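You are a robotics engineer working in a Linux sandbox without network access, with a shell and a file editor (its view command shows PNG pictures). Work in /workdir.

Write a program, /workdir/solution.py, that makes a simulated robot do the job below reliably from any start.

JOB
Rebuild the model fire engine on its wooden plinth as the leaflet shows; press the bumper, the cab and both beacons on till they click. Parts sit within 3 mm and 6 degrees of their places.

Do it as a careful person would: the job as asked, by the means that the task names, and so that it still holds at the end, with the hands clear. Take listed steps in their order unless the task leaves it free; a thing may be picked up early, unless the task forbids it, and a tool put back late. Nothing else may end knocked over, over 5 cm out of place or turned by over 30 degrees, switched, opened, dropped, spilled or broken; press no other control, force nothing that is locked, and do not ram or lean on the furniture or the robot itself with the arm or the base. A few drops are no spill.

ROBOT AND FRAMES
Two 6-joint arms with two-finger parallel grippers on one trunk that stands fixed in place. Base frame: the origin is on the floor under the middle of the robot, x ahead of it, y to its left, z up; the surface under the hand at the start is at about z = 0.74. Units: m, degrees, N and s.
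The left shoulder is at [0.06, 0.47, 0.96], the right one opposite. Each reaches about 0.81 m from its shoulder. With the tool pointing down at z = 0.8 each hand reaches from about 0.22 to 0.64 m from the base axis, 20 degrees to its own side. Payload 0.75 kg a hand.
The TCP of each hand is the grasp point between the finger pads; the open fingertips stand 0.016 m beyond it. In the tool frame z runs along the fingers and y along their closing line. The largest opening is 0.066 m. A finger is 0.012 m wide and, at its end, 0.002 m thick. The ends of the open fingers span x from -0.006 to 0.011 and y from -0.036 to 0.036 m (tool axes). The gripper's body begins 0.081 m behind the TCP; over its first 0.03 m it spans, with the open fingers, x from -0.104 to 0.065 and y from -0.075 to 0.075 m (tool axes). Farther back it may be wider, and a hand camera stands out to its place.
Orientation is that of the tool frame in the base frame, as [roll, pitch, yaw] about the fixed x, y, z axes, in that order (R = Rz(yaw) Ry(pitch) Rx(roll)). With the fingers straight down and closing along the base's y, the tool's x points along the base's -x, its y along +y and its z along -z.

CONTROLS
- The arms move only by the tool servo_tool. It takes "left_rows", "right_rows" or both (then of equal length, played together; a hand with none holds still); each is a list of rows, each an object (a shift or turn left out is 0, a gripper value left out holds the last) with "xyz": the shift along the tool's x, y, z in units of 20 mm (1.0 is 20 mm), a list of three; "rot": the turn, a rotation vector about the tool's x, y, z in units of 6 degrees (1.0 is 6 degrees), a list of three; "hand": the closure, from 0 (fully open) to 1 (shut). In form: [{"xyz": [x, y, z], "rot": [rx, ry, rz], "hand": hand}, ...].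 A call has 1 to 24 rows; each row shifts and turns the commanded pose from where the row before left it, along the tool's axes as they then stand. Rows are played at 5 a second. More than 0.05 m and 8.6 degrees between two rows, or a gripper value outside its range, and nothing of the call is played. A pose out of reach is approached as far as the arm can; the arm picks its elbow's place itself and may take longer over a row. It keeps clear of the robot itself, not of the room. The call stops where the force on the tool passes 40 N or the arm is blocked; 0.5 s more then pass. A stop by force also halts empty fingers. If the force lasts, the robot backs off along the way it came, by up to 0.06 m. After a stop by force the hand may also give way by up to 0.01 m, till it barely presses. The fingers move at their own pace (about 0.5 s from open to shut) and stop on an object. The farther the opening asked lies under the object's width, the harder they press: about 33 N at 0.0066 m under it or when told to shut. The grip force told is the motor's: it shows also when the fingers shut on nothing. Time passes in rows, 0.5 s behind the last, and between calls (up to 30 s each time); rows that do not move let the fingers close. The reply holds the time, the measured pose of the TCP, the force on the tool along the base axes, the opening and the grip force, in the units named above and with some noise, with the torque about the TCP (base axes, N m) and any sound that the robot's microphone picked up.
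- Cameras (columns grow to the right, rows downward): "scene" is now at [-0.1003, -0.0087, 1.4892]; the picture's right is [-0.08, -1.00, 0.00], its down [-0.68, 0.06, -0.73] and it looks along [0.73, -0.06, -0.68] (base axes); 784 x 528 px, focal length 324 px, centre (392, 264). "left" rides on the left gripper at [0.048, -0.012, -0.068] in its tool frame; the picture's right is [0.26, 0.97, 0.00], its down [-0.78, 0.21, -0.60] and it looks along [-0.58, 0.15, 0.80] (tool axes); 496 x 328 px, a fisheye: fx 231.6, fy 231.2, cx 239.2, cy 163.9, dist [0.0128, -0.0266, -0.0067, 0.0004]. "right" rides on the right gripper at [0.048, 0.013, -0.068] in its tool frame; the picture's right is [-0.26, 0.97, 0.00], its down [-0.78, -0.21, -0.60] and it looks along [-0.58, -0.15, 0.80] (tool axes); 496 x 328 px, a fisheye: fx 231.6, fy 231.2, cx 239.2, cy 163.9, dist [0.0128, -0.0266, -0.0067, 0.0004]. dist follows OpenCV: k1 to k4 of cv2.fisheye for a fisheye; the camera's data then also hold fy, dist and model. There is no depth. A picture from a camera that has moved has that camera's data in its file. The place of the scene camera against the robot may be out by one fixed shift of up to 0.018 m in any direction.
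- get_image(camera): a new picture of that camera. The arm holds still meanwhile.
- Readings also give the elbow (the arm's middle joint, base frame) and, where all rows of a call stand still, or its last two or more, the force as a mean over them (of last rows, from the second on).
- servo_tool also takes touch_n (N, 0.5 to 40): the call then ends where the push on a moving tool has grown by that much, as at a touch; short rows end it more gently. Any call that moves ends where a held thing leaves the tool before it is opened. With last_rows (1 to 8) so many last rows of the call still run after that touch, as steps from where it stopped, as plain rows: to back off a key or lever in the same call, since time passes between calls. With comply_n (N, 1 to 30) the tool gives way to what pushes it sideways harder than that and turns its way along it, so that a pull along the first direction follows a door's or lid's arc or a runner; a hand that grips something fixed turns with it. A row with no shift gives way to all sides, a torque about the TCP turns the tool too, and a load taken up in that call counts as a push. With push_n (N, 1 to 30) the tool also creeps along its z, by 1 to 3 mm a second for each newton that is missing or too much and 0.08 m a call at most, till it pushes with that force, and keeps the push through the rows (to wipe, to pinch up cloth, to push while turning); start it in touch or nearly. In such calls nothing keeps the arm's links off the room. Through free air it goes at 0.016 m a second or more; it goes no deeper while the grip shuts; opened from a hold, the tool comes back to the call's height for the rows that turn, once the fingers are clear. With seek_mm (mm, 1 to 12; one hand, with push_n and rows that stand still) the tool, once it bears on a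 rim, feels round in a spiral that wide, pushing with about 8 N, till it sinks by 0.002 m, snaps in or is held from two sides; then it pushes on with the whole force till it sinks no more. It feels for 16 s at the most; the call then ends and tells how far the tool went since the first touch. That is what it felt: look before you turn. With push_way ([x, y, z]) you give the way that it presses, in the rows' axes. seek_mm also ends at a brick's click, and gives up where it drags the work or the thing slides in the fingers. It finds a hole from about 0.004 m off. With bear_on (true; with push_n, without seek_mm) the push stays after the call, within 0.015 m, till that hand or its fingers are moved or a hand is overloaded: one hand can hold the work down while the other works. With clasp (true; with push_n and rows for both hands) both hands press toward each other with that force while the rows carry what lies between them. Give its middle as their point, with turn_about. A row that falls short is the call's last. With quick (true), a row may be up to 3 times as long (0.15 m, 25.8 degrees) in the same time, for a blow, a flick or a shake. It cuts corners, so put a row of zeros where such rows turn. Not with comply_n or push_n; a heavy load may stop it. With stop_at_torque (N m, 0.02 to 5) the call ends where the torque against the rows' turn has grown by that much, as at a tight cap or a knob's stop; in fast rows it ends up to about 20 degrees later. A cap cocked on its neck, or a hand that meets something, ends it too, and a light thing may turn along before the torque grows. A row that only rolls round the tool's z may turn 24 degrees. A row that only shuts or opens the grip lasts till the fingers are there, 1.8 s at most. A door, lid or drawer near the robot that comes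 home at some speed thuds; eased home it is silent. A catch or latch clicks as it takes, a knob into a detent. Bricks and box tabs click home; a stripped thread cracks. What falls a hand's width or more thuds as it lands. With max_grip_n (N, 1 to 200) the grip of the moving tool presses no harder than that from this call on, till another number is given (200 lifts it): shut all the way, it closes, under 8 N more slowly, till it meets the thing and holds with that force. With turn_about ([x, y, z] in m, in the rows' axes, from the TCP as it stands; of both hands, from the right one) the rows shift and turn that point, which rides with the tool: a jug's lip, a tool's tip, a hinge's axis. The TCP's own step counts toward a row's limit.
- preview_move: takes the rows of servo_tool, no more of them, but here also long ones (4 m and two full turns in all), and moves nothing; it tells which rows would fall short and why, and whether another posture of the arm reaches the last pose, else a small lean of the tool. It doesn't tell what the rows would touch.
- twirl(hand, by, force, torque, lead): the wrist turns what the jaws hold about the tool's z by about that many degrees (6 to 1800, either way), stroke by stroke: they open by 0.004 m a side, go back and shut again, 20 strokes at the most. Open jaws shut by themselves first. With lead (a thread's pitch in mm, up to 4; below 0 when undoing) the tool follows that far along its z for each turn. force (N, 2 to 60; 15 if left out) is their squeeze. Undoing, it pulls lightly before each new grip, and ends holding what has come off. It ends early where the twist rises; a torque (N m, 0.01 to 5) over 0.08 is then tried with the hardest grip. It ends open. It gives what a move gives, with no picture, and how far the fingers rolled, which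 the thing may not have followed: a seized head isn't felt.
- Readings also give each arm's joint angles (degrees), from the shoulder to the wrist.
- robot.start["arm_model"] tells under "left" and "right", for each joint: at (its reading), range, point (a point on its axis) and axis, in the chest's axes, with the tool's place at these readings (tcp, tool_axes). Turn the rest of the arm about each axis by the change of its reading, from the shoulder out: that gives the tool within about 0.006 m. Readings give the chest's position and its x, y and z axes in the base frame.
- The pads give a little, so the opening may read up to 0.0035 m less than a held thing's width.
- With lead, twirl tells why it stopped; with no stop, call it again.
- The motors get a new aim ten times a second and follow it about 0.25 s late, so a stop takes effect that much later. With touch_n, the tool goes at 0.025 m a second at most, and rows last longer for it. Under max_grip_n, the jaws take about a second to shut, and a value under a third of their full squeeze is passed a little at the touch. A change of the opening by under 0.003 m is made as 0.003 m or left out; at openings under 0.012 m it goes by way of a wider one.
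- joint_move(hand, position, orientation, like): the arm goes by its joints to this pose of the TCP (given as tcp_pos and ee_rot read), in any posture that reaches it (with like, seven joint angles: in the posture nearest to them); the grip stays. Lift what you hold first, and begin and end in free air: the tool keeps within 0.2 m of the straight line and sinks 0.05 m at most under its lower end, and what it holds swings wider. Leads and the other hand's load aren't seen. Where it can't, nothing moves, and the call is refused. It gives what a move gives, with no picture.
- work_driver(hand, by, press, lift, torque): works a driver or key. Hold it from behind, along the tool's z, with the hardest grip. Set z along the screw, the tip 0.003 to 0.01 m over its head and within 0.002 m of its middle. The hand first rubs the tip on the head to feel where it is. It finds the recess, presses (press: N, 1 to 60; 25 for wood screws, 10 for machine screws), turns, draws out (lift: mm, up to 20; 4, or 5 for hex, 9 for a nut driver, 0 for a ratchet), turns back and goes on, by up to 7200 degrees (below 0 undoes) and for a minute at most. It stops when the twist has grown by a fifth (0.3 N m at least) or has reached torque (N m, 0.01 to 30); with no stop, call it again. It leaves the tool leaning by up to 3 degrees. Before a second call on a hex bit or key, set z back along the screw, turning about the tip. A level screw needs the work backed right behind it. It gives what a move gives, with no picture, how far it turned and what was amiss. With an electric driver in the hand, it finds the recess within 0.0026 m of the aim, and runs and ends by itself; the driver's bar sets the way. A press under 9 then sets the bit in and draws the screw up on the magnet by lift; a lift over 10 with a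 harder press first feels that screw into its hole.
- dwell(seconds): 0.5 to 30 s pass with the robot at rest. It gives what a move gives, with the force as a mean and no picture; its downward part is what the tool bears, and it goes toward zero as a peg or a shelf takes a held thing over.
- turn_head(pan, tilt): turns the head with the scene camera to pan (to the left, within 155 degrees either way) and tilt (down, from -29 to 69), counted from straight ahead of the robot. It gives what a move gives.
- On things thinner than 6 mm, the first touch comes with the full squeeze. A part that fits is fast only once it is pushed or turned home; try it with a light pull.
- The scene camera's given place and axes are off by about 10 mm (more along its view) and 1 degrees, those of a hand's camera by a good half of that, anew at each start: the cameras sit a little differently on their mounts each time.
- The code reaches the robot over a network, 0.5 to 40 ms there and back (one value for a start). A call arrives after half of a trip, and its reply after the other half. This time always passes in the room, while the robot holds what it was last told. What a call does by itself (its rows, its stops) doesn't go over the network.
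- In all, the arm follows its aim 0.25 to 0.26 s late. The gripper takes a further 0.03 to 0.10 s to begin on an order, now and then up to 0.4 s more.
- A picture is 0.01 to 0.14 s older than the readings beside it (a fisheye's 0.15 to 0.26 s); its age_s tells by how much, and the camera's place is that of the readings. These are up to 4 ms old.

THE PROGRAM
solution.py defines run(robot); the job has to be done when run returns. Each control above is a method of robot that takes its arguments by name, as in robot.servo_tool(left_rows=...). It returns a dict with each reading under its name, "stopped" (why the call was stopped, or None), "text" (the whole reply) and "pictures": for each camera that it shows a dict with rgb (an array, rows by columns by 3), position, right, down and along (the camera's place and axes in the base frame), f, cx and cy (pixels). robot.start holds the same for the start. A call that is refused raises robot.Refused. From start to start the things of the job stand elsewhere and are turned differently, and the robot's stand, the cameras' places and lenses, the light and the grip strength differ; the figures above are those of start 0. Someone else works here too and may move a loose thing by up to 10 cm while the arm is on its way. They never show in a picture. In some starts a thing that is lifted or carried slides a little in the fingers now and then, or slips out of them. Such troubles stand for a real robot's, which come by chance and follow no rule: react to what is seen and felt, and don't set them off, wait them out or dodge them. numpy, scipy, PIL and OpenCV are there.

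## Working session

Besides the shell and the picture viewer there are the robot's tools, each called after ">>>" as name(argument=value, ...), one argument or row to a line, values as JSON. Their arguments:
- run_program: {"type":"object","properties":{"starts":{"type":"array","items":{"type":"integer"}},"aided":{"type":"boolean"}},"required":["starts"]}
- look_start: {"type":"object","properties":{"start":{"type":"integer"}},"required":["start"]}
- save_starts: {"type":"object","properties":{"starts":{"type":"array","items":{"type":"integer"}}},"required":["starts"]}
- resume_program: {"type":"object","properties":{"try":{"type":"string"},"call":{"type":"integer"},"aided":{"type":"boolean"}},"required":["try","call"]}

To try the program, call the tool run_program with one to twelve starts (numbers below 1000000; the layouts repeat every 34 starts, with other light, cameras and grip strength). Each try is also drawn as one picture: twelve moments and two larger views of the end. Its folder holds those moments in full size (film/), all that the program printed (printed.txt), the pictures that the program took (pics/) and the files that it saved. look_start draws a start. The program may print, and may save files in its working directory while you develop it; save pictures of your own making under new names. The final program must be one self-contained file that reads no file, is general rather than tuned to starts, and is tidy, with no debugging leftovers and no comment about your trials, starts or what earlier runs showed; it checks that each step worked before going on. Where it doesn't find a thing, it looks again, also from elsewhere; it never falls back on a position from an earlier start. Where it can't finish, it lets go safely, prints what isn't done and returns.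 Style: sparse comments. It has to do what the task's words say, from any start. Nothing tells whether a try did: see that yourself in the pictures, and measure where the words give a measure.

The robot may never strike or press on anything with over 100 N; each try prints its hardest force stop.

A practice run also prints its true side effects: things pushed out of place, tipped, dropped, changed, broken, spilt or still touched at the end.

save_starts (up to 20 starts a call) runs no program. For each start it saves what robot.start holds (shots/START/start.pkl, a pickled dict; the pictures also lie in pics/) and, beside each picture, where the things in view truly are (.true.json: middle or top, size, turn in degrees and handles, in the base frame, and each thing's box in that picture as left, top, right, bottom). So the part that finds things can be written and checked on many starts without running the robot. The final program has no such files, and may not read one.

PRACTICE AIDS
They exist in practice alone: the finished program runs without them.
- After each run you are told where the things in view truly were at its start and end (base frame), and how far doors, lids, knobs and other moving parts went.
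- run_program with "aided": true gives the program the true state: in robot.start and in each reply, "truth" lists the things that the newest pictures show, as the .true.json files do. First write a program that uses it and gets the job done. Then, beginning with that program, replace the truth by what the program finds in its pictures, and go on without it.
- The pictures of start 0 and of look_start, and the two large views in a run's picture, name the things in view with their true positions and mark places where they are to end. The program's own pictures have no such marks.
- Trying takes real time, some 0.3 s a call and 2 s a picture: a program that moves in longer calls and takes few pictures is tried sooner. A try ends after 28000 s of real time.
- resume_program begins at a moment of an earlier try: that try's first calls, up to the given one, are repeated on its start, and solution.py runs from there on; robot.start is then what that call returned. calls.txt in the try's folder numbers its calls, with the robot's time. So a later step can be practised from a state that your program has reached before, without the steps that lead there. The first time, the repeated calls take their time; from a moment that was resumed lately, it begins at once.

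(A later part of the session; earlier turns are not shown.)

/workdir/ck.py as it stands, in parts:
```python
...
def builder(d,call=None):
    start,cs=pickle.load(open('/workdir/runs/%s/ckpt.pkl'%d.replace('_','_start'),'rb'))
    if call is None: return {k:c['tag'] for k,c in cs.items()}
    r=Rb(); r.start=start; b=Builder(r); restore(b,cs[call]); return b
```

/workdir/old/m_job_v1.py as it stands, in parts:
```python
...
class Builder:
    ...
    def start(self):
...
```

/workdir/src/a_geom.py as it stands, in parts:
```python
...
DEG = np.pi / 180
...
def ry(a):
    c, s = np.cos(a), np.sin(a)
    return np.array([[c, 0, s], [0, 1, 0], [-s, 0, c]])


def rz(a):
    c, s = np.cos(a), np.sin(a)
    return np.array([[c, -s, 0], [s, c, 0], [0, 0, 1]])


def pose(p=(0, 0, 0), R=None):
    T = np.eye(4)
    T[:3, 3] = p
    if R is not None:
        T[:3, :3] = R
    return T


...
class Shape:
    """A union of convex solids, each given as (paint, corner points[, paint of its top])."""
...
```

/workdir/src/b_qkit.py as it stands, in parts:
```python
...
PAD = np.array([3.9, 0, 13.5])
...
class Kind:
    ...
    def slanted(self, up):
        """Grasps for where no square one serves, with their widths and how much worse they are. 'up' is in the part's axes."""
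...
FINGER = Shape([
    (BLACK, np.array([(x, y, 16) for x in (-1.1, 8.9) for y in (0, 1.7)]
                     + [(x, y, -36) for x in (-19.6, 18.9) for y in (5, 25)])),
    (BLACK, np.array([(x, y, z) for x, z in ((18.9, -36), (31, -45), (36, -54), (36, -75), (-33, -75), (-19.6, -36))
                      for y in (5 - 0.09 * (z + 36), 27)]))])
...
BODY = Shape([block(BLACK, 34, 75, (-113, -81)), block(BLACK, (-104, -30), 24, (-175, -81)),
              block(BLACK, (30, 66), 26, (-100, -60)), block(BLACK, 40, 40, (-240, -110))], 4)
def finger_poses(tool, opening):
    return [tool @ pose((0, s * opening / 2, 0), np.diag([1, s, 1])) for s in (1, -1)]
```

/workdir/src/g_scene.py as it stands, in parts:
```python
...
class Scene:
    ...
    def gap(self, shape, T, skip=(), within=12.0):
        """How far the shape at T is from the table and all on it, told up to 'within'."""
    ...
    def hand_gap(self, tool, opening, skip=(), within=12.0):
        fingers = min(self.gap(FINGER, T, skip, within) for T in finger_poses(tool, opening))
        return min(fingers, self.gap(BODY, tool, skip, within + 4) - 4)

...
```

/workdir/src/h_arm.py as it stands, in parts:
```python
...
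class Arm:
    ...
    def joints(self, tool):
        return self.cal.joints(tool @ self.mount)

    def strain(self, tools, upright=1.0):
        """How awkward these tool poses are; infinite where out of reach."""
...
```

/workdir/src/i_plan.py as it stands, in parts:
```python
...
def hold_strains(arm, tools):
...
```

View /workdir/runs/023_start118/film.png

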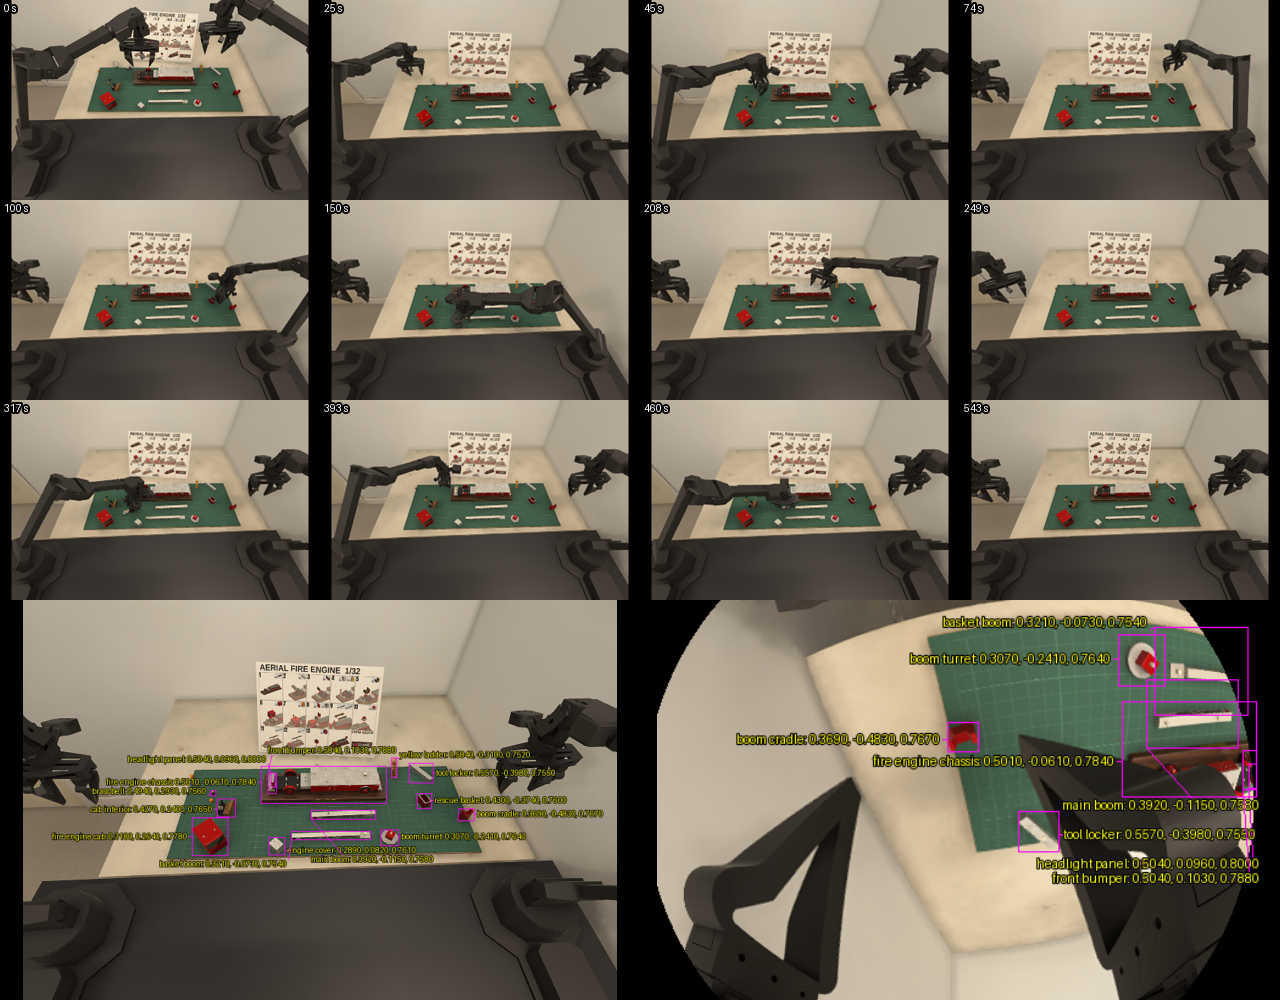

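```bash
cd /workdir && cat ck.py && cat src/b_qkit.py
```

```text
from dev import *
_note=note
exec(open('/workdir/src/x_log.py').read().split('LOG=[]')[0])
src=open('/workdir/src/x_log.py').read(); ALLKINDS=KINDS
exec(src[src.index('def restore'):src.index('_transfer=Builder.transfer')])
class Rb:
    Refused=Exception
def builder(d,call=None):
    start,cs=pickle.load(open('/workdir/runs/%s/ckpt.pkl'%d.replace('_','_start'),'rb'))
    if call is None: return {k:c['tag'] for k,c in cs.items()}
    r=Rb(); r.start=start; b=Builder(r); restore(b,cs[call]); return b


def pin(x, y, z, r=2.5, h=7.3):
    return lathe(CREAM, (x, y, z), ((r, 0), (r, h - 2.3), (r - 1.2, h)), sides=12)


def peg(x, y, z, half, h):
    return block(CREAM, (x - half, x + half), (y - half, y + half), (z - 1, z + h))


def hole(x, y, r=2.7):
    return lathe(BLACK, (x, y, 0), ((r, -0.05), (r, 0.5)), sides=8)


def sides(*solids):
    """These solids and their mirror images in y."""
    return [(paint, points * [1, s, 1], *top) for paint, points, *top in solids for s in (1, -1)]


def ends(*solids):
    """These solids and their mirror images in x."""
    return [(paint, points * [s, 1, 1], *top) for paint, points, *top in solids for s in (1, -1)]


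def chassis_solids():
    plinth = np.vstack([block(WOOD, 196, 55.3, (0, 16.3))[1], block(WOOD, 193.8, 53.1, (16.3, 18.4))[1]])
    mudguard = np.array([(-106 + 20.4 * np.cos(a), y, 36 + 20.4 * np.sin(a))
                         for a in np.linspace(0.1, np.pi - 0.1, 12) for y in (30.3, 39)])
    pins = [(-163.5, 14, 31), (-118.2, 12, 36), (-82, 16, 36), (-57, 9, 48.2), (-26, 9, 64), (8, 28, 64), (72, 28, 64)]
    return [(WOOD, plinth), block(RED, (-40.3, 171), 38.8, (35.5, 64), GREY), block(GREY, (-72, -39), 28, (32, 48.2)),
            block(BLACK, (-150, -71), 28, (32, 36)), block(BLACK, (-172.5, -152.5), 24, (27, 31)),
            block(GREY, (170, 182.4), 36.5, (34, 36)), peg(130.2, 0, 64, 4.65, 7.8),
            *sides((RED, mudguard), lathe(BLACK, (128, 0, 36), ((17.5, 28), (17.5, 39.4)), 1, 24),
                   lathe(BLACK, (-106, 0, 36), ((17.5, 30.4), (17.5, 39.1)), 1, 24), *(pin(*p) for p in pins))]


def bumper_solids():
    return [prism(MIRROR, ((-11.1, 0.01), (-8.3, 38.1), (11.5, 38.1)), (0, 10.9)),
            block(CREAM, (-5.6, 0.9), 21, (10, 11.1)), peg(0.7, -30.2, 10.9, 1.8, 5.7), *sides(hole(0.9, 14)),
            *(pin(x, y, 10.9, 2.1, 6.4) for x, y in ((6.3, 9.1), (6.3, -9.1), (0.8, 30.2)))]


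def panel_solids():
    return [block(RED, 4.1, 19.7, (0, 19.7), CHROME), block(CHROME, (-4.4, -3), 5, (3.9, 16.4)),
            *sides(block(CHROME, (-4.6, -3), (6.9, 19.5), (8.2, 15.6)), hole(0, 9.1, 2.3))]


def siren_solids():
    return [block(MIRROR, (-5.2, 6.4), 5.8, (0, 7.3)), lathe(RED, (0, 0, 13.3), ((4, -7.5), (5, -6)), 0),
            lathe(CHROME, (0, 0, 13.3), ((5.8, -6.1), (5.8, 0), (3.3, 6.1), (1, 7.6)), 0), hole(0.6, 0, 2.3)]


def bell_solids():
    return [lathe(BRASS, (0, 0, 0), rings) for rings in (((6.4, 0), (6.4, 1.9), (5.4, 4.3)),
            ((5.4, 3.3), (5.4, 9.8), (4, 13.4)), ((1.5, 12.4), (1.5, 16.7)))]


def interior_solids():
    wheel = apply(pose((-10.7, -11.1, 26.2), ry(0.8)), lathe(CREAM, (0, 0, 0), ((6.2, -0.6), (6.2, 0.6)))[1])
    return [block(BLACK, (-21.5, -16.2), 20.6, (0, 24.4)), block(BLACK, (-21.4, -4), 20.5, (0, 3.9)),
            block(SEAT, (-5.1, 18.2), 21.8, (0, 12.5)), block(SEAT, (15.2, 21.1), 21.6, (11.5, 33.6)), (CREAM, wheel)]


def cab_solids():
    def ring(front, z):
        half = [(front + 8 - 8 * np.cos(a), 20.7 + 8 * np.sin(a)) for a in np.linspace(0, np.pi / 2, 4)]
        return [(x, s * y, z) for x, y in half + [(36.6, 28.7)] for s in (1, -1)]

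    screen = np.array([(x + d, y, z) for x, z in ((-37.1, 28), (-34.4, 50)) for d in (-0.1, 1) for y in (-21, 21)])
    return [(RED, np.array(ring(-37.5, 0) + ring(-37.5, 24.7) + ring(-34, 53.7))), (GLASS, screen),
            block(GLASS, (-27.5, -4.7), 28.8, (28, 50)), block(GLASS, (1.1, 24.5), 28.8, (28, 50)),
            block(GLASS, (35, 36.7), 17.5, (32.4, 46.9)), *sides(pin(-9.8, 16.1, 53.7, 2.3, 6.7))]


def beacon_solids():
    return [lathe(AMBER, (0, 0, 0), ((5.6, 3.5), (5.6, 10.3), (4.5, 12.6), (2.7, 13.9))),
            lathe(CHROME, (0, 0, 0), ((5.9, 0), (5.9, 3.5)))]


def cradle_solids():
    return [block(RED, 5.9, 15.8, (0, 25.6)), *sides(block(RED, 5.9, (8.7, 15.8), (0, 37.9)), hole(0, 9))]


def cover_solids():
    return [block(GREY, 12.9, 16, (0, 25.9)), *sides(hole(0, 9)),
            *(block(BLACK, 8.9, 16.1, (z - 0.8, z + 0.8)) for z in (8.5, 14.2, 19.9))]


def ladder_solids():
    return [*sides(block(YELLOW, 51.8, (5.4, 7.5), (8.8, 14))), *ends(block(RED, (26.5, 37.5), 6.5, (0, 7.3))),
            *(block(YELLOW, (8.1 * k - 0.8, 8.1 * k + 0.8), 5.9, (10.3, 11.9)) for k in range(-6, 7))]


def locker_solids():
    return [block(GREY, 45.1, 7.9, (0, 13.8)), *ends(block(BLACK, (19.6, 24.8), 8, (7.5, 10.8)), hole(32, 0))]


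def turret_solids():
    return [lathe(GREY, (0, 0, 0), ((24, 0), (24, 7.3)), sides=32), block(RED, 10.6, 10.6, (6, 25.6)),
            pin(0, 0, 25.6, 3.1, 7.6)]


def main_boom_solids():
    return [block(WHITE, 97.2, 7.9, (0, 13.7)), lathe(RED, (85.3, 0, 6.5), ((5.6, -8.3), (5.6, 8.3)), 1),
            block(BLACK, (-59.3, 67.2), 8, (1.3, 12.6)), pin(-85.6, 0, 13.7), pin(45.2, 0, 13.7), hole(85.1, 0, 3.3)]


def basket_boom_solids():
    return [block(WHITE, (-114, 84.7), 6.9, (0, 11.8)), block(WHITE, (84, 114.8), 10.9, (0, 2.8)),
            peg(100.9, 0, 2.8, 3.2, 6.8), lathe(BLACK, (-106.2, 0, 5.8), ((5.2, -7.3), (5.2, 7.3)), 1),
            block(BLACK, (-88, 74.8), 7, (1.5, 10.7)), hole(-102.3, 0), hole(28.5, 0)]


def basket_solids():
    walls = [block(RED, 11.8, 17.9, (0, 9))]
    for paint, z in ((RED, (0, 24.5)), (WHITE, (24.5, 26))):
        walls += ends(block(paint, (10.1, 11.9), 18, z)) + sides(block(paint, 11.9, (16.2, 18), z))
    return walls


ROUND = 24
PAD = np.array([3.9, 0, 13.5])
FAN = np.array([pose(R=ry(a) @ rz(b)) @ pose(-PAD) for a in np.arange(0, 360, 7.5) * DEG for b in (0, np.pi)])


def fan(at, axis, slant=np.eye(3)):
    """The tool poses, from all round, whose jaws close on this point along this axis."""
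    y, x = np.eye(3)["xy".index(axis)], np.eye(3)["yx".index(axis)]
    return pose(at, slant @ np.stack([x, y, np.cross(x, y)], 1)) @ FAN


class Kind:
    """A sort of part. Each grip is (closing axis, width, points where the fingertips may meet).

    'entry' is how far it slides onto its pins and 'sheath' how far over other parts; 'play' is how far it
    may be off and still find them. 'press' is where to press it till it clicks, 'tail' where to hold it down
    so that it can't tip, and 'weak' lists grips that are only good for fetching it.
    """

    def __init__(self, name, solids, grips, symmetry=1, entry=7.3, sheath=0, play=1.3, press=None, tail=None,
                 mistakes=(), weak=()):
        self.name, self.shape, self.entry, self.play = name, Shape(solids), entry, play
        self.press, self.tail, self.mistakes = press, tail, mistakes
        self.spins = np.array([pose(R=rz(2 * np.pi * k / symmetry)) for k in range(symmetry)])
        paints = np.concatenate(self.shape.paints)
        self.round, self.paints = symmetry == ROUND, np.unique(np.where(paints == MIRROR, CHROME, paints))
        faces = [np.eye(3), rx(np.pi), ry(np.pi / 2), rx(np.pi / 2), rx(-np.pi / 2), ry(-np.pi / 2)]
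        self.rests = [R for R in faces[:{1: 6, 2: 4}.get(symmetry, 3)]
                      if np.abs(R[2]) @ self.shape.size < 3.5 * (np.abs(R[:2]) @ self.shape.size).min()]
        self.lead_in = max(entry, sheath) + 4
        self.grips, self.weak = [(axis, width, at) for axis, width, points in grips for at in points], weak
        grasps = [(T, width, rank) for rank, (axis, width, at) in enumerate(self.grips) for T in fan(at, axis)]
        self.grasps, self.widths, self.ranks = (np.array(column) for column in zip(*grasps))

    def slanted(self, up):
        """Grasps for where no square one serves, with their widths and how much worse they are. 'up' is in the part's axes."""
        grips, frame = [(*grip, 0) for grip in self.grips] + [(*grip, 2) for grip in self.weak], np.eye(3)
        if up[2] < 0.7:
            k = np.abs(up).argmax()
            frame = np.roll(np.eye(3), 2 - k, 1) * [1, np.sign(up[k]), np.sign(up[k])]
            size, middle = np.abs(self.shape.size @ frame), self.shape.middle @ frame
            grips = [("xy"[j], size[j] / 1.5, middle + share * size * np.eye(3)[1 - j] + UP * max(size[2] / 2 - 6, 0), 6 * abs(share))
                     for j in (0, 1) for share in (0, -0.15, 0.15, -0.3, 0.3) if size[j] < 62]
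        spun = self.round and up[2] > 0.7
        yaws, grasps = np.arange(0, 180, 15) if spun else np.arange(-36, 37, 12), []
        for (axis, width, at, cost), roll, yaw, drop in itertools.product(grips, range(-24, 25, 8), yaws, (-1.5, 0, 1.5, 3)):
            j, askew = "xy".index(axis), 0 if spun else yaw
            slant = frame @ rz(yaw * DEG) @ (ry, rx)[j](roll * DEG)
            line, point, reach = slant[:, j], frame @ (np.array(at) - UP * drop), 0.9 * width + 4
            depths, _, normals = zip(*(self.shape.cast(point - way * reach, way[None]) for way in (line, -line)))
            (a, b), facing = np.ravel(depths), np.abs(np.vstack(normals) @ np.c_[line, frame @ rz((yaw - askew) * DEG)[:, j]])
            if (facing > [0.75, 0.85]).all() and 2 * reach - a - b > 0.8 * width:
                cost += (roll / 12) ** 2 + (askew / 18) ** 2 + 0.1 * abs(drop) + 6 * (width < 5)
                grasps += [(T, 2 * reach - a - b + 0.2 * abs(askew), cost) for T in fan(point + line * (a - b) / 2, axis, slant)]
        return (np.array(column) for column in zip(*grasps))

    def differ(self, A, B):
        """Whether two poses are more than a small error apart."""
        return min(np.linalg.norm(offset(A @ spin, B)[3:]) for spin in self.spins) > 25 * DEG


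CHASSIS = Kind("chassis", chassis_solids(), [("y", 110, [(0, 0, 10)])])
CHASSIS.rests = CHASSIS.rests[:1]
BEACON = Kind("beacon", beacon_solids(), [("y", 11.4, [(0, 0, 6.5), (0, 0, 8.5)])], ROUND, 6.7, press=(0, 0, 13.9))
INTERIOR = Kind("interior", interior_solids(), [("x", 42.6, [(0, 0, 20)]), ("y", 43.2, [(18, 0, 25)])])

# What goes where, in the leaflet's order: name, kind, the thing that carries it, its seat on that.
STEPS = [
    ("bumper", Kind("bumper", bumper_solids(), [("x", 22.6, [(0.2, 0, 9), (0.2, 0, 10.5)])], press=(-1.5, 0, 11),
                    weak=[("y", 22.4, (6.3, 0, 13))] + [(axis, width, (0.8, y, z)) for y in (-30.2, 30.2)
                                                        for axis, width, z in (("x", 21, 8.5), ("x", 3.6, 13), ("y", 3.6, 13))]),
     "chassis", (-164.4, 0, 31)),
    ("headlight panel", Kind("panel", panel_solids(), [("y", 39.4, [(0, 0, 13)]), ("x", 8.4, [(0, 0, 13)])],
                             entry=6.4, mistakes=[pose(R=rz(np.pi))]),
     "bumper", (6.3, 0, 10.9)),
    ("siren", Kind("siren", siren_solids(), [("y", 11.6, [(-1, 0, 12), (-2.5, 0, 14)]), ("x", 14.5, [(0, 0, 11)])],
                   entry=5.7, play=0.7, mistakes=[pose(R=rz(k * np.pi / 4)) for k in range(1, 8)]), "bumper", (0.1, -30.2, 10.9)),
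    ("bell", Kind("bell", bell_solids(), [("y", 11.6, [(0, 0, 9)])], ROUND, 6.4),
     "bumper", (0.8, 30.2, 10.9)),
    ("interior", INTERIOR, "chassis", (-121.7, 0, 36)),
    ("cab", Kind("cab", cab_solids(), [("y", 57.4, [(5, 0, 40), (5, 0, 46)])], press=(0, 0, 53.7), sheath=34),
     "chassis", (-113, 0, 36)),
    ("left beacon", BEACON, "cab", (-9.8, -16.1, 53.7)),
    ("right beacon", BEACON, "cab", (-9.8, 16.1, 53.7)),
    ("engine cover", Kind("cover", cover_solids(), [("y", 32, [(0, 0, 17), (0, 0, 22)]), ("x", 25.8, [(0, 0, 17)])], 2),
     "chassis", (-57, 0, 48.2)),
    ("cradle", Kind("cradle", cradle_solids(), [("y", 31.6, [(0, 0, 24), (0, 0, 31)]), ("x", 11.8, [(0, 0, 18)])], 2),
     "chassis", (-26, 0, 64)),
    ("ladder", Kind("ladder", ladder_solids(), [("y", 15, [(0, 0, 9), (15, 0, 9), (-15, 0, 9)])], 2,
                    mistakes=[pose((8.1, 0, 0)), pose((-8.1, 0, 0))], weak=[("y", 15, (x, 0, 10.5)) for x in (-40, -25, 25, 40)]),
     "chassis", (40, 28, 64)),
    ("locker", Kind("locker", locker_solids(), [("y", 15.8, [(0, 0, 7.5), (12, 0, 9), (-12, 0, 9)])], 2,
                    weak=[("y", 15.8, (x, 0, 9)) for x in (-36, 36)]),
     "chassis", (40, -28, 64)),
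    ("turret", Kind("turret", turret_solids(), [("y", 21.2, [(0, 0, 16), (0, 0, 20)])], 4, 7.8, play=0.7,
                    mistakes=[pose(R=rz(k * np.pi / 6)) for k in (1, 2)]),
     "chassis", (130.2, 0, 64)),
    ("main boom", Kind("main boom", main_boom_solids(), [("y", 15.8, [(0, 0, 7), (20, 0, 8), (-20, 0, 8)])], entry=12.3,
                       weak=[("y", 15.8, (x, 0, 8)) for x in (-60, 60)]),
     "chassis", (45.1, 0, 89.6)),
    ("basket boom", Kind("basket boom", basket_boom_solids(), [("y", 13.8, [(-20, 0, 6.5), (0, 0, 7.5), (-40, 0, 7.5)])],
                         tail=(-80, 0, 11.8), weak=[("y", 13.8, (x, 0, 7.5)) for x in (-75, 50)]),
     "main boom", (16.7, 0, 14.6)),
    ("basket", Kind("basket", basket_solids(), [("y", 36, [(0, 0, 15), (0, 0, 20)]), ("x", 23.8, [(0, 0, 17)])], 2, 6.8, play=0.7),
     "basket boom", (100.9, 0, 2.8)),
]
PARTS = [kind for _, kind, *_ in STEPS]

# The leaflet's stand, the wall beside the table, and the robot's own foot (in the base frame).
SHEET = np.array([137, 211, 269.0])
EASEL = Shape([(WHITE, np.array([(x, s * SHEET[1], z) for x, z in ((0, 0), SHEET[::2], (176, 0)) for s in (1, -1)]))], 4)
WALL = Shape([block(WHITE, (-500, 700), (-650, -555), (-8, 600))], 8)
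FOOT = Shape([block(BLACK, (-200, 182), 620, (700, 836))], 8)

# The gripper in its tool frame; a finger's y counts outward from its pad.
FINGER = Shape([
    (BLACK, np.array([(x, y, 16) for x in (-1.1, 8.9) for y in (0, 1.7)]
                     + [(x, y, -36) for x in (-19.6, 18.9) for y in (5, 25)])),
    (BLACK, np.array([(x, y, z) for x, z in ((18.9, -36), (31, -45), (36, -54), (36, -75), (-33, -75), (-19.6, -36))
                      for y in (5 - 0.09 * (z + 36), 27)]))])
FINGERTIP = Shape(FINGER.solids[:1])
BODY = Shape([block(BLACK, 34, 75, (-113, -81)), block(BLACK, (-104, -30), 24, (-175, -81)),
              block(BLACK, (30, 66), 26, (-100, -60)), block(BLACK, 40, 40, (-240, -110))], 4)


def finger_poses(tool, opening):
    return [tool @ pose((0, s * opening / 2, 0), np.diag([1, s, 1])) for s in (1, -1)]
```

```bash
cd /workdir && cat src/d_kin.py | head -70
```

```text
# Arm kinematics, and how far the readings are from the truth

UPPER_ARM, FOREARM, HAND, CRANK = 305.94, 300.0, 199.7, 11.31 * DEG


def forward(shoulder, q):
    base = rz(q[0])
    fore = base @ ry(q[1] + q[2])
    R = fore @ rz(q[3]) @ ry(q[4]) @ rz(q[5])
    return pose(shoulder + base @ ry(q[1] + CRANK)[:, 2] * UPPER_ARM + fore[:, 2] * FOREARM + R[:, 2] * HAND, R)


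def inverse(shoulder, T):
    """The joint angles for one or more tool poses, and the span from shoulder to wrist that they ask for."""
    d = T[..., :3, 3] - T[..., :3, 2] * HAND - shoulder
    span = np.linalg.norm(d, axis=-1)
    s = np.clip(span, 50, UPPER_ARM + FOREARM - 1e-3)
    swing = np.arctan2(d[..., 1], d[..., 0])
    lift = (np.arctan2(np.hypot(d[..., 0], d[..., 1]), d[..., 2]) - CRANK
            - np.arccos((UPPER_ARM ** 2 + s * s - FOREARM ** 2) / (2 * UPPER_ARM * s)))
    elbow = np.pi + CRANK - np.arccos((UPPER_ARM ** 2 + FOREARM ** 2 - s * s) / (2 * UPPER_ARM * FOREARM))
    fore = Rotation.from_euler("ZY", np.stack([swing, lift + elbow], -1)).as_matrix()
    M = np.swapaxes(fore, -1, -2) @ T[..., :3, :3]
    wrist = (np.arctan2(M[..., 1, 2], M[..., 0, 2]), np.arccos(np.clip(M[..., 2, 2], -1, 1)),
             np.arctan2(M[..., 2, 1], -M[..., 2, 0]))
    return np.stack([swing, lift, elbow, *wrist], -1), span


def gravity_load(q):
    """Gravity's torque on each joint, as a share of the shoulder's at full stretch."""
    fore = ry(q[1] + q[2])
    hand = fore @ rz(q[3]) @ ry(q[4])
    twist = 0.09 * np.cross(UP, hand[:, 2])
    elbow = 0.45 * fore[0, 2] + twist[1]
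    return np.array([0, 0.61 * np.sin(q[1] + CRANK) + elbow, elbow, twist @ fore[:, 2], twist @ hand[:, 1], 0])


class Calibration:
    """A Kalman filter from joint readings to the hand camera's true pose.

    State: joint offsets, flex under gravity, the camera's mount, the arm's stand, and
    joint errors that hold only near the last posture seen.
    """
    SIGMA = np.r_[np.array([1, 1, 1, 2.5, 2.5, 2, 0, 0.7, 1.5, 1.5, 1.5, 0]) * DEG, 8, 6, 9, np.full(3, 1.2 * DEG),
                  25, 25, 6, np.array([0.3, 0.3, 1.5, 0.05, 0.08, 0.1, 0.15, 0.15, 0.1]) * DEG]
    LOCAL = slice(24, 30)

    def __init__(self, shoulder, mount, world_from_base):
        self.shoulder, self.mount = shoulder, mount
        self.stand = world_from_base @ pose(shoulder)
        self.x, self.P = np.zeros(30), np.diag(self.SIGMA ** 2 + 1e-14)
        self.last, self.sightings = np.zeros(6), 0

    def nearness(self, q):
        return np.exp(-np.linalg.norm((q - self.last) / [0.5, 0.5, 0.5, 0.8, 0.8, 1.5]))

    def errors(self, q, x):
        return x[:6] + x[6:12] * gravity_load(q) + x[self.LOCAL]

    def model(self, q, x):
        tool = nudge(self.stand, x[18:24]) @ forward(np.zeros(3), q + self.errors(q, x))
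        return tool @ nudge(self.mount, x[12:18])

    def state_at(self, q):
        fade = np.ones(30)
        fade[self.LOCAL] = self.nearness(q)
        P = self.P * np.outer(fade, fade) + np.diag((1 - fade ** 2) * self.SIGMA ** 2)
        return self.x * fade, P
```

```bash
cd /workdir && cat > /tmp/a1.py <<'E'
from ck import *
print(builder('023_118'))
ks=builder('023_118'); k=max(ks)
b=builder('023_118',k)
th=[t for t in b.loose if t.kind.name=='siren'][0]
print(th.T.round(2), th.lead)
for t in b.scene.things: print(t.kind.name if hasattr(t,'kind') and t.kind else None, t.T[:3,3].round(0))
grasps,widths,costs=th.kind.slanted(th.T[2,:3])
print(len(grasps))
for arm in b.arms:
    hs=hold_strains(arm,th.T@grasps)
    ok=np.isfinite(hs); print(arm.side, ok.sum())
    if ok.any():
        idx=np.argsort(hs+costs)[:ok.sum()]
        res=[]
        for i in idx[::max(len(idx)//400,1)]:
            tool=th.T@grasps[i]
            res.append((hs[i],costs[i],np.degrees(np.arccos(-tool[2,2])),b.scene.gap(BODY,tool,[th],20),b.scene.hand_gap(tool,widths[i]+5,[th],10),widths[i]))
        res=np.array(res); o=np.argsort(-res[:,4]); print(res[o[:8]].round(1)); o=np.argsort(res[:,2]); print(res[o[:8]].round(1))
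E
PYTHONPATH=/workdir python3 /tmp/a1.py
```

```text
Traceback (most recent call last):
  File "/tmp/a1.py", line 1, in <module>
    from ck import *
  File "/workdir/ck.py", line 1, in <module>
    from dev import *
  File "/workdir/dev.py", line 4, in <module>
    from util import montage,lastrun,loadlog
  File "/workdir/util.py", line 1, in <module>
    import json,pickle,numpy as np,cv2,glob,os
ModuleNotFoundError: No module named 'cv2'
```

```bash
cd /workdir && cat src/g_scene.py
```

```text
# What is known of the table

class Thing:
    def __init__(self, shape, T, kind=None):
        self.shape, self.T, self.kind = shape, T, kind
        self.pictures, self.merit, self.lead = [], 2.0, 1.0

    @property
    def centre(self):
        return apply(self.T, self.shape.middle)

    @property
    def doubtful(self):
        return self.merit < 1.2 or self.lead < 0.15

    def gone(self, pic):
        """Whether the picture shows the bare table where it is thought to lie."""
        if apply(self.T, self.shape.corners)[:, 2].min() > 3 or sharpness(pic, self.centre) < 0.25:
            return False
        evidence = evidence_at(pic, apply(self.T, self.shape.aspect(self.T, pic.T[:3, 3], 200)[0]), ANY)
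        return (evidence < -0.5).sum() > max(0.25 * len(evidence), 0.45 * np.count_nonzero(evidence))

    @property
    def length(self):
        """The direction of its longer side, or nothing for a round thing."""
        return self.T[:3, self.shape.size[:2].argmax()] * (np.ptp(self.shape.size[:2]) > 1)


class Scene:
    def __init__(self):
        self.board = Thing(Shape([block(MAT, *BOARD, (TABLE, 0))], 2), pose())
        self.things, self.midline, self.floor = [self.board], 0.0, TABLE

    @contextlib.contextmanager
    def sharing(self, things):
        """Counts these things in for a while."""
        self.things += things
        try:
            yield
        finally:
            self.things = [thing for thing in self.things if thing not in things]

    def gap(self, shape, T, skip=(), within=12.0):
        """How far the shape at T is from the table and all on it, told up to 'within'."""
        best = min(apply(T, shape.corners)[:, 2].min() - self.floor, within)
        centre = apply(T, shape.middle)
        for thing in self.things:
            if thing not in skip and np.linalg.norm(thing.centre - centre) < thing.shape.radius + shape.radius + best:
                best = min(best, gap_between(shape, T, thing.shape, thing.T, within))
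        return best

    def hand_gap(self, tool, opening, skip=(), within=12.0):
        fingers = min(self.gap(FINGER, T, skip, within) for T in finger_poses(tool, opening))
        return min(fingers, self.gap(BODY, tool, skip, within + 4) - 4)

    def blocks(self, eye, target):
        """Whether anything but what lies at the target stands in the line of sight."""
        end = target + 12 * unit(eye - target)
        return any(thing.shape.hides(apply(inv(thing.T), eye), apply(inv(thing.T), [end]))[0]
                   for thing in self.things[1:] if np.linalg.norm(thing.centre - target) > 5)

    def screens(self, thing, eye):
        """The things that may stand between the eye and this one."""
        sight, out = thing.centre - eye, []
        for other in self.things[1:]:
            t = np.clip((other.centre - eye) @ sight / (sight @ sight), 0, 1)
            if other is not thing and np.linalg.norm(eye + t * sight - other.centre) < other.shape.radius + thing.shape.radius:
                out.append((other.shape, other.T))
        return out

    def fit(self, thing, pictures, prior, **options):
        views = [(pic, np.eye(4), self.screens(thing, pic.T[:3, 3])) for pic in pictures]
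        return fit_shape(thing.shape, thing.T, views, prior, **options)

    def refit(self, thing, pictures, prior, reaches=(3, 2), stride=2.5):
        """Moves the thing to its best fit, also trying from places beside it. Gives the share of its outline that is met."""
        T, _, share = self.fit(thing, pictures, prior, reaches=reaches)
        for _ in range(3):
            tries = []
            for axis, sign in itertools.product(np.argsort(np.abs(T[2, :3]))[:2], (1, -1)):
                thing.T = T @ pose(sign * stride * np.eye(3)[axis])
                for reach in ((4, 3), (2,)):
                    thing.T, _, met = self.fit(thing, pictures, prior, reaches=reach)
                tries.append((met, thing.T))
            met, best = max(tries, key=lambda pair: pair[0])
            if met < max(share + 0.07, 0.8):
                break
            share, T = met, best
        thing.T = T
        return share

    def unexplained(self, pic, skip=()):
        """The picture without the things that are known."""
        free = pic.free
        for thing in self.things[1:]:
            if thing not in skip:
                free = free & ~grown(pic.covered(thing.shape.solids, thing.T), 4 if thing.kind else 9)
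        view = pic.seen_from(pic.T, free)
        view.whole = pic
        return view

    def likeness(self, thing, pic):
        """How well a picture bears out that the thing lies where it is thought to."""
        (score,), (area,) = colour_score(thing.shape, [thing.T], [self.unexplained(pic, [thing])])
        return score / max(area, 1) + self.fit(thing, [pic], spread(0.01, 0.01), reaches=(2,))[2]

    def favours(self, pic, thing, A, B=None):
        """From -1 to 1, how much better the picture's colours suit the thing at A than at B, or than its absence."""
        places = [T for T in (A, B) if T is not None]
        cover = np.any([pic.covered(thing.shape.solids, T) for T in places], 0) & pic.free
        uv, eye = pic.pixels[cover][thinned(cover.sum(), 1500)], pic.T[:3, 3]
        rays = pic.ray(uv) @ pic.T[:3, :3].T

        def over(shape, T, depths, paints):
            depth, paint, _ = shape.cast(apply(inv(T), eye), rays @ T[:3, :3], T[2, :3])
            return np.minimum(depth, depths), np.where(depth < depths, paint, paints)

        behind = np.full(len(uv), np.inf), np.full(len(uv), TOP)
        for other in self.things:
            behind = behind if other is thing else over(other.shape, other.T, *behind)
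        a, b = ((behind if T is None else over(thing.shape, T, *behind))[1] for T in (A, B))
        i = np.flatnonzero((a != b) & (np.minimum(a, b) >= 0))
        colour = sample(tints(pic), uv) - pic.mat
        logs = np.log([likelihood(paint, colour) + 0.3 for paint in LOOKS])
        return np.tanh((logs[a[i], i] - logs[b[i], i]) / 3).sum() / (len(i) + 10)

    def unseen(self, pictures, weights):
        """Where to look next: at what lies unexplained, else at the table that has been seen least."""
        cells, evidence, seen = plan_view([self.unexplained(pic) for pic in pictures])
        need = weights(cells[..., :2]) * (np.maximum(1 - seen / 0.4, 0) + 60 * (evidence > 0.25))
        for thing in self.things[1:]:
            need *= thing.shape.distance(apply(inv(thing.T), cells.reshape(-1, 3)), 9).reshape(need.shape) > 8
        need = blur(need, 30 / CELL)
        return cells.reshape(-1, 3)[need.argmax()]

    def weigh(self, kind, peaks, views):
        """A loose part fitted from each of these poses, and from those that it is easily taken for."""
        pictures, fits = [view.whole for view in views], []
        starts = [climb(kind.shape, resting(kind.shape, T), views) for T in peaks]
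        starts += [T @ mistake for T in [T for T in starts if T[2, 2] > 0.9][:1] for mistake in kind.mistakes]
        for T in starts:
            fit = Thing(kind.shape, None, kind)
            for reaches in ((5, 3), (3, 2)):
                fit.T = resting(kind.shape, T)
                T, _, fit.share = self.fit(fit, pictures, rest_prior(fit, 3, 8), reaches=reaches)
            (fit.score,), (fit.area,) = colour_score(kind.shape, [T], views)
            fit.T, fit.pictures, fit.red = T, pictures, red_match(kind.shape, T, views)
            fits.append(fit)
        return fits

    def explain(self, kinds, cells, views):
        """The best fit of each kind that may be what lies on these cells."""
        centre, size, _ = cv2.minAreaRect(cells[:, :2].astype(np.float32))
        views = best_views(views, cells[thinned(len(cells), 50)], 4 + (max(size) > 150) * 2)
        hues = sum(np.maximum(evidence_at(pic, cells[:, None], np.arange(ANY)), 0).sum(0) for pic in views)
        peaks = {}
        for kind in kinds:
            length = kind.shape.size.max()
            if 0.3 * max(size) < length < 2.2 * max(size) + 10 and hues[kind.paints].max() > 0.5 * hues.max():
                peaks[kind] = search(kind, views, np.array(centre), min(8 + abs(max(size) - length) / 2, 60))
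        least = max([0.62 * found[0][0] for found in peaks.values()] + [10])
        fits = [self.weigh(kind, [T for score, T in found[:16] if score > least], views) for kind, found in peaks.items()]
        return [champion(some, max(fit.area for fit in sum(fits, []))) for some in fits if some]

    def missing(self, kinds):
        return list((Counter(kinds) - Counter(thing.kind for thing in self.things)).elements())

    def detect(self, kinds, pictures, least=0.8):
        """Finds the missing parts of these kinds among what lies unexplained in the pictures, and adds them."""
        kinds, found, known = self.missing(kinds), [], {}
        views = [self.unexplained(pic) for pic in pictures if kinds]
        while kinds and views:
            patches = blobs(views)
            worth, fits = np.zeros((len(patches), len(kinds))), {}
            for i, cells in enumerate(patches):
                key = (*np.rint(cells.mean(0) / 2), len(cells) // 8)
                if key not in known:
                    known[key] = self.explain(set(kinds), cells, views)
                for fit, (j, kind) in itertools.product(known[key], enumerate(kinds)):
                    if fit.kind is kind and fit.merit > least:
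                        worth[i, j], fits[i, j] = (fit.merit - 0.6) * fit.score ** 0.15, fit
            chosen = [fits[pair] for pair in zip(*linear_sum_assignment(-worth)) if pair in fits]
            if not chosen:
                break
            bar = min(max(fit.merit for fit in chosen) - 0.15, 1.25)
            for fit in sorted(chosen, key=lambda fit: -fit.score):
                if fit.merit >= bar and all(gap_between(fit.shape, fit.T, other.shape, other.T, 1) > -2 for other in found):
                    self.things.append(fit)
                    found.append(fit)
                    kinds.remove(fit.kind)
                    for view in views:
                        view.free = view.free & ~grown(view.covered(fit.shape.solids, fit.T), 4)
                elif fit.merit >= bar:
                    fit.merit = 0
        return found


def champion(fits, area):
    """The best of a part's fits. Its lead tells by how much it beats those in other poses."""
    for fit in fits:
        fit.merit = fit.score / max(area, 1) + fit.share - 0.07 * (fit.T[2, 2] < 0.7) - 0.03 * (fit.T[2, 2] < -0.7)
    best = max(fits, key=lambda fit: fit.merit + 0.6 * fit.red)
    best.lead = min((best.merit - fit.merit + 0.6 * (best.red - fit.red) for fit in fits if fit.kind.differ(fit.T, best.T)), default=1)
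    return best


def resting(shape, T):
    """The pose in which a thing with T's lower face lies there: flat, or across the board's edge."""
    down = np.argmax(np.abs(T[2, :3]))
    normal = T[:3, down] * np.sign(T[2, down])
    R = turn(unit(np.cross(normal, UP)) * np.arccos(min(normal[2], 1))) @ T[:3, :3]
    centre = apply(T, shape.middle)
    beyond = np.abs(centre[:2]) - BOARD
    tips = [np.eye(3)]
    if -1 < beyond.max() < shape.radius:
        away = unit(np.maximum(beyond, 0) if beyond.min() > 0 else np.eye(2)[beyond.argmax()]) * np.sign(centre[:2])
        tips = [turn(np.cross(UP, [*away, 0]) * a * DEG) for a in range(30)]
    points = (shape.probes - shape.middle) @ np.swapaxes(np.array(tips) @ R, 1, 2)
    out = (np.abs(points[..., :2] + centre[:2]) - BOARD).max(2)
    heights = (np.clip(-8 * out, TABLE, 0) - points[..., 2]).max(1)
    k = np.argmin(heights + 0.002 * np.arange(len(tips)))
    return pose([*centre[:2], heights[k]], tips[k] @ R) @ pose(-shape.middle)


def rest_prior(thing, shift, angle):
    """How a thing at rest can be off: freely along the table, hardly at all in height and tilt."""
    beyond = (np.abs(thing.centre[:2]) - BOARD).max()
    if np.abs(thing.T[2, :3]).max() < 0.9998 or abs(beyond) < 4:
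        return spread(np.array([shift, shift, 1.0]), np.array([2.5, 2.5, angle]))
    return spread(np.array([shift, shift, 0.1]), np.array([0.1, 0.1, angle]))


def gap_between(a, A, b, B, within):
    relative = inv(B) @ A
    return min(b.distance(apply(relative, a.probes), within).min(), a.distance(apply(inv(relative), b.probes), within).min())


def find_board(pic):
    """The board's pose in the base frame, roughly, from the head's picture."""
    step, top = 4.0, 748.0
    x, y = np.meshgrid(np.arange(-100, 1000, step), np.arange(-800, 800, step))
    bright = blur(pic.rgb, 1.0).sum(2) > 1.5 * np.median(pic.rgb.sum(2)[pic.green]) if pic.green.any() else pic.green
    merit = np.where(pic.green, 1, np.where(bright, -0.7, 0)).astype(np.float32) * pic.free
    found = []
    for yaw in np.arange(-20, 20.1, 0.5) * DEG:
        cells = sample(merit, pic.project(np.stack([x, y, np.full_like(x, top)], 2) @ rz(yaw).T))
        cover = cv2.blur(cells, tuple(int(n) for n in 2 * BOARD / step), borderType=cv2.BORDER_CONSTANT)
        best = cover > cover.max() - 0.002
        found.append((cover.max(), pose(rz(yaw) @ [x[best].mean(), y[best].mean(), top], rz(yaw))))
    cover, T = max(found, key=lambda pair: pair[0])
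    return T if cover > 0.35 else None


def fit_board(pic, T):
    """Refines the board's pose by its outline, allowing for the play of the head camera's mount."""
    lever = np.eye(6)
    lever[:3, 3:] = np.cross(np.eye(3), T[:3, 3] - pic.T[:3, 3]).T
    doubt = lever @ np.linalg.inv(spread(12, 1.2)) @ lever.T + np.linalg.inv(spread(np.array([40, 40, 0.1]), np.array([0.01, 0.01, 5])))
    return fit_shape(Scene().board.shape, T, [(pic, np.eye(4), [])], np.linalg.inv(doubt), (10, 7, 5, 3, 2, 2), most=500)[0]


def find_easel(pic):
    """The pose of the leaflet's stand, by its print."""
    grey = np.log(pic.rgb.sum(2) + 30)
    printed = np.minimum(blur(np.abs(blur(grey, 0.6) - blur(grey, 2)), 2) / 0.025, 1)
    v, u = (a.ravel() for a in np.meshgrid(np.linspace(-0.09, 1.09, 14), np.linspace(-1.14, 1.14, 20)))
    weights = np.where((np.abs(u) < 1) & (np.abs(v - 0.5) < 0.5), 1, np.where(v > 0, -2, -0.5))
    sheet = np.c_[v * SHEET[0], u * SHEET[1], v * SHEET[2]]
    feet = np.array(list(itertools.product(np.arange(170, 420, 6), np.arange(-250, 250, 6), [TABLE])))
    found = []
    for yaw in np.arange(-24, 25, 3) * DEG:
        scores = sample(printed, pic.project(sheet @ rz(yaw).T + feet[:, None])) @ weights
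        found.append((scores.max(), pose(feet[scores.argmax()], rz(yaw))))
    return max(found, key=lambda pair: pair[0])[1]
```

```bash
cd /workdir && echo $PYTHONPATH; cat > py <<'E'
#!/bin/bash
PYTHONPATH=/workdir:$PYTHONPATH exec python3 "$@"
E
chmod +x py; ./py /tmp/a1.py
```

```text
{126: 'bumper', 174: 'bumper', 253: 'press bumper', 273: 'headlight panel', 310: 'headlight panel', 366: 'siren', 367: 'siren', 368: 'siren', 369: 'siren', 370: 'siren', 371: 'siren', 372: 'siren', 373: 'siren', 375: 'siren', 376: 'siren', 377: 'siren', 378: 'siren'}
[[ -0.98  -0.21  -0.   164.57]
 [  0.21  -0.98   0.    18.11]
 [ -0.     0.     1.     0.05]
 [  0.     0.     0.     1.  ]] 1.0
None [0. 0. 0.]
None [247.  18.  -8.]
None [0. 0. 0.]
None [-430.   35. -748.]
chassis [72.  0.  0.]
interior [ -7. 300.   0.]
main boom [-36. -56.   0.]
locker [ 134. -337.    0.]
basket boom [-109.  -14.    0.]
basket [   6. -315.    0.]
ladder [ 161. -250.   -0.]
beacon [ 27. 354.   0.]
bell [ 59. 355.   0.]
beacon [133. 439.  -0.]
cradle [ -53. -425.    0.]
bumper [ 73. 164.  31.]
panel [ 73. 158.  42.]
cab [-118.  323.    0.]
turret [-120. -184.   -0.]
cover [-144.  139.    0.]
siren [165.  18.   0.]
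20640
left 0
right 616
[[  3.7   4.4  28.1  -4.7  -8.7  14. ]
 [  3.8   4.6  28.1  -4.8  -8.8  14. ]
 [  4.2   0.2  37.5  -4.8  -8.8  15.1]
 [  4.    2.1  27.4  -5.7  -9.7  14.5]
 [  6.3   0.2  45.   -6.  -10.   15.1]
 [  3.2   4.4  28.1  -6.2 -10.2  14. ]
 [  3.6   4.6  28.1  -6.2 -10.2  14. ]
 [  3.8   2.5  27.4  -6.5 -10.5  17.2]]
[[  3.8   2.5  27.4  -6.5 -10.5  17.2]
 [  4.2   3.6  27.4 -14.1 -18.1  17.2]
 [  4.    3.6  27.4 -13.4 -17.4  16.3]
 [  4.    3.9  27.4 -13.9 -17.9  16.6]
 [  3.2   3.9  27.4 -14.  -18.   16.6]
 [  4.    3.7  27.4 -13.9 -17.9  16.7]
 [  4.2   3.7  27.4 -14.  -18.   17.1]
 [  3.3   3.7  27.4 -10.2 -14.2  17.1]]
```

```bash
cd /workdir && cat > /tmp/a2.py <<'E'
from ck import *
ks=builder('023_118'); k=max(ks)
b=builder('023_118',k)
th=[t for t in b.loose if t.kind.name=='siren'][0]
print(b.robot.start['arm_model']['right'].keys() if hasattr(b,'robot') else '')
for j in b.robot.start['arm_model']['right'].get('joints',[]): print(j)
p=th.centre+[0,0,3]
for arm in b.arms:
    res=[]
    for toward in range(-100,101,10):
        for lean in range(10,71,5):
            Rs=[rz(toward*DEG)@ry(np.pi-lean*DEG)@rz(s*DEG) for s in range(0,360,15)]
            tools=np.array([pose(p,R)@pose(-PAD) for R in Rs])
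            st=arm.strain(tools,0)
            for s,tool,c in zip(range(0,360,15),tools,st):
                if c<np.inf:
                    g=[b.scene.gap(Shape([sol],4) if 0 else BODY,tool,[th],20)]
                    res.append((toward,lean,s,c,g[0],min(b.scene.gap(FINGER,F,[th],10) for F in finger_poses(tool,22)),np.degrees(np.arcsin(tool[2,1])),np.degrees(np.arctan2(tool[1,1],tool[0,1])),np.degrees(arm.joints(tool)[1])))
    res=np.array(res); print(arm.side,len(res))
    if len(res):
        o=np.argsort(-np.minimum(res[:,4]-4,res[:,5])); print(res[o[:25]].round(1))
E
time ./py /tmp/a2.py
```

```text
dict_keys(['at', 'range', 'point', 'axis', 'slides', 'tcp', 'tool_axes'])
left 0
right 1277
[[  60.    30.   330.     2.8   -1.5   -2.4  -14.5  176.6   66.1]
 [  70.    35.   345.     2.5   -1.9   -1.7   -8.5  172.4   65.9]
 [  40.    25.   120.     3.5   -1.3   -7.3   21.5    7.5   66.9]
 [  80.    40.   180.     2.8   -3.5    1.6    0.   -10.    67.6]
 [  40.    25.   135.     3.4   -3.5   -7.6   17.4   -7.8   66.7]
 [  40.    25.   240.     3.7   -1.3   -8.   -21.5 -107.5   67.4]
 [  30.    25.   120.     3.7   -1.3   -8.4   21.5   -2.5   67.3]
 [  60.    30.   150.     2.3   -4.8   -2.6   14.5   -3.4   64.7]
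 [  50.    25.   225.     3.9   -5.3    3.2  -17.4  -82.2   67.6]
 [  40.    25.   225.     3.6   -5.4   -3.7  -17.4  -92.2   67.1]
 [  60.    30.   345.     2.9   -5.6   -7.    -7.4  163.1   66.3]
 [  40.    25.   105.     3.6   -0.6   -9.9   24.1   23.5   67.3]
 [  80.    45.     0.     2.4   -6.     1.6    0.   170.    67.2]
 [  30.    25.   105.     3.8   -0.6  -10.1   24.1   13.5   67.6]
 [  70.    35.     0.     2.5   -6.2   -6.1    0.   160.    66.1]
 [  50.    30.   330.     2.1   -6.2   -9.6  -14.5  166.6   64.1]
 [  70.    35.   165.     2.1   -6.2   -1.8    8.5   -7.6   64.7]
 [  80.    40.   270.     3.1   -6.4    2.3  -40.  -100.    67.3]
 [  60.    30.   240.     2.3   -6.5   -1.   -25.7  -86.3   64.5]
 [  60.    30.   315.     2.7   -6.8   -4.4  -20.7 -169.1   65.8]
 [  50.    30.   315.     2.    -6.8   -6.   -20.7 -179.1   64. ]
 [  40.    30.   315.     1.9   -6.8  -10.5  -20.7  170.9   63.4]
 [  80.    45.    15.     2.5   -7.1   -3.9   10.5  159.3   67.4]
 [  30.    25.   135.     3.6   -5.3  -11.2   17.4  -17.8   67.1]
 [  10.    30.    90.     3.5   -7.2   -8.    30.    10.    67.4]]
real	0m9.358s
user	0m9.125s
sys	0m0.150s
```

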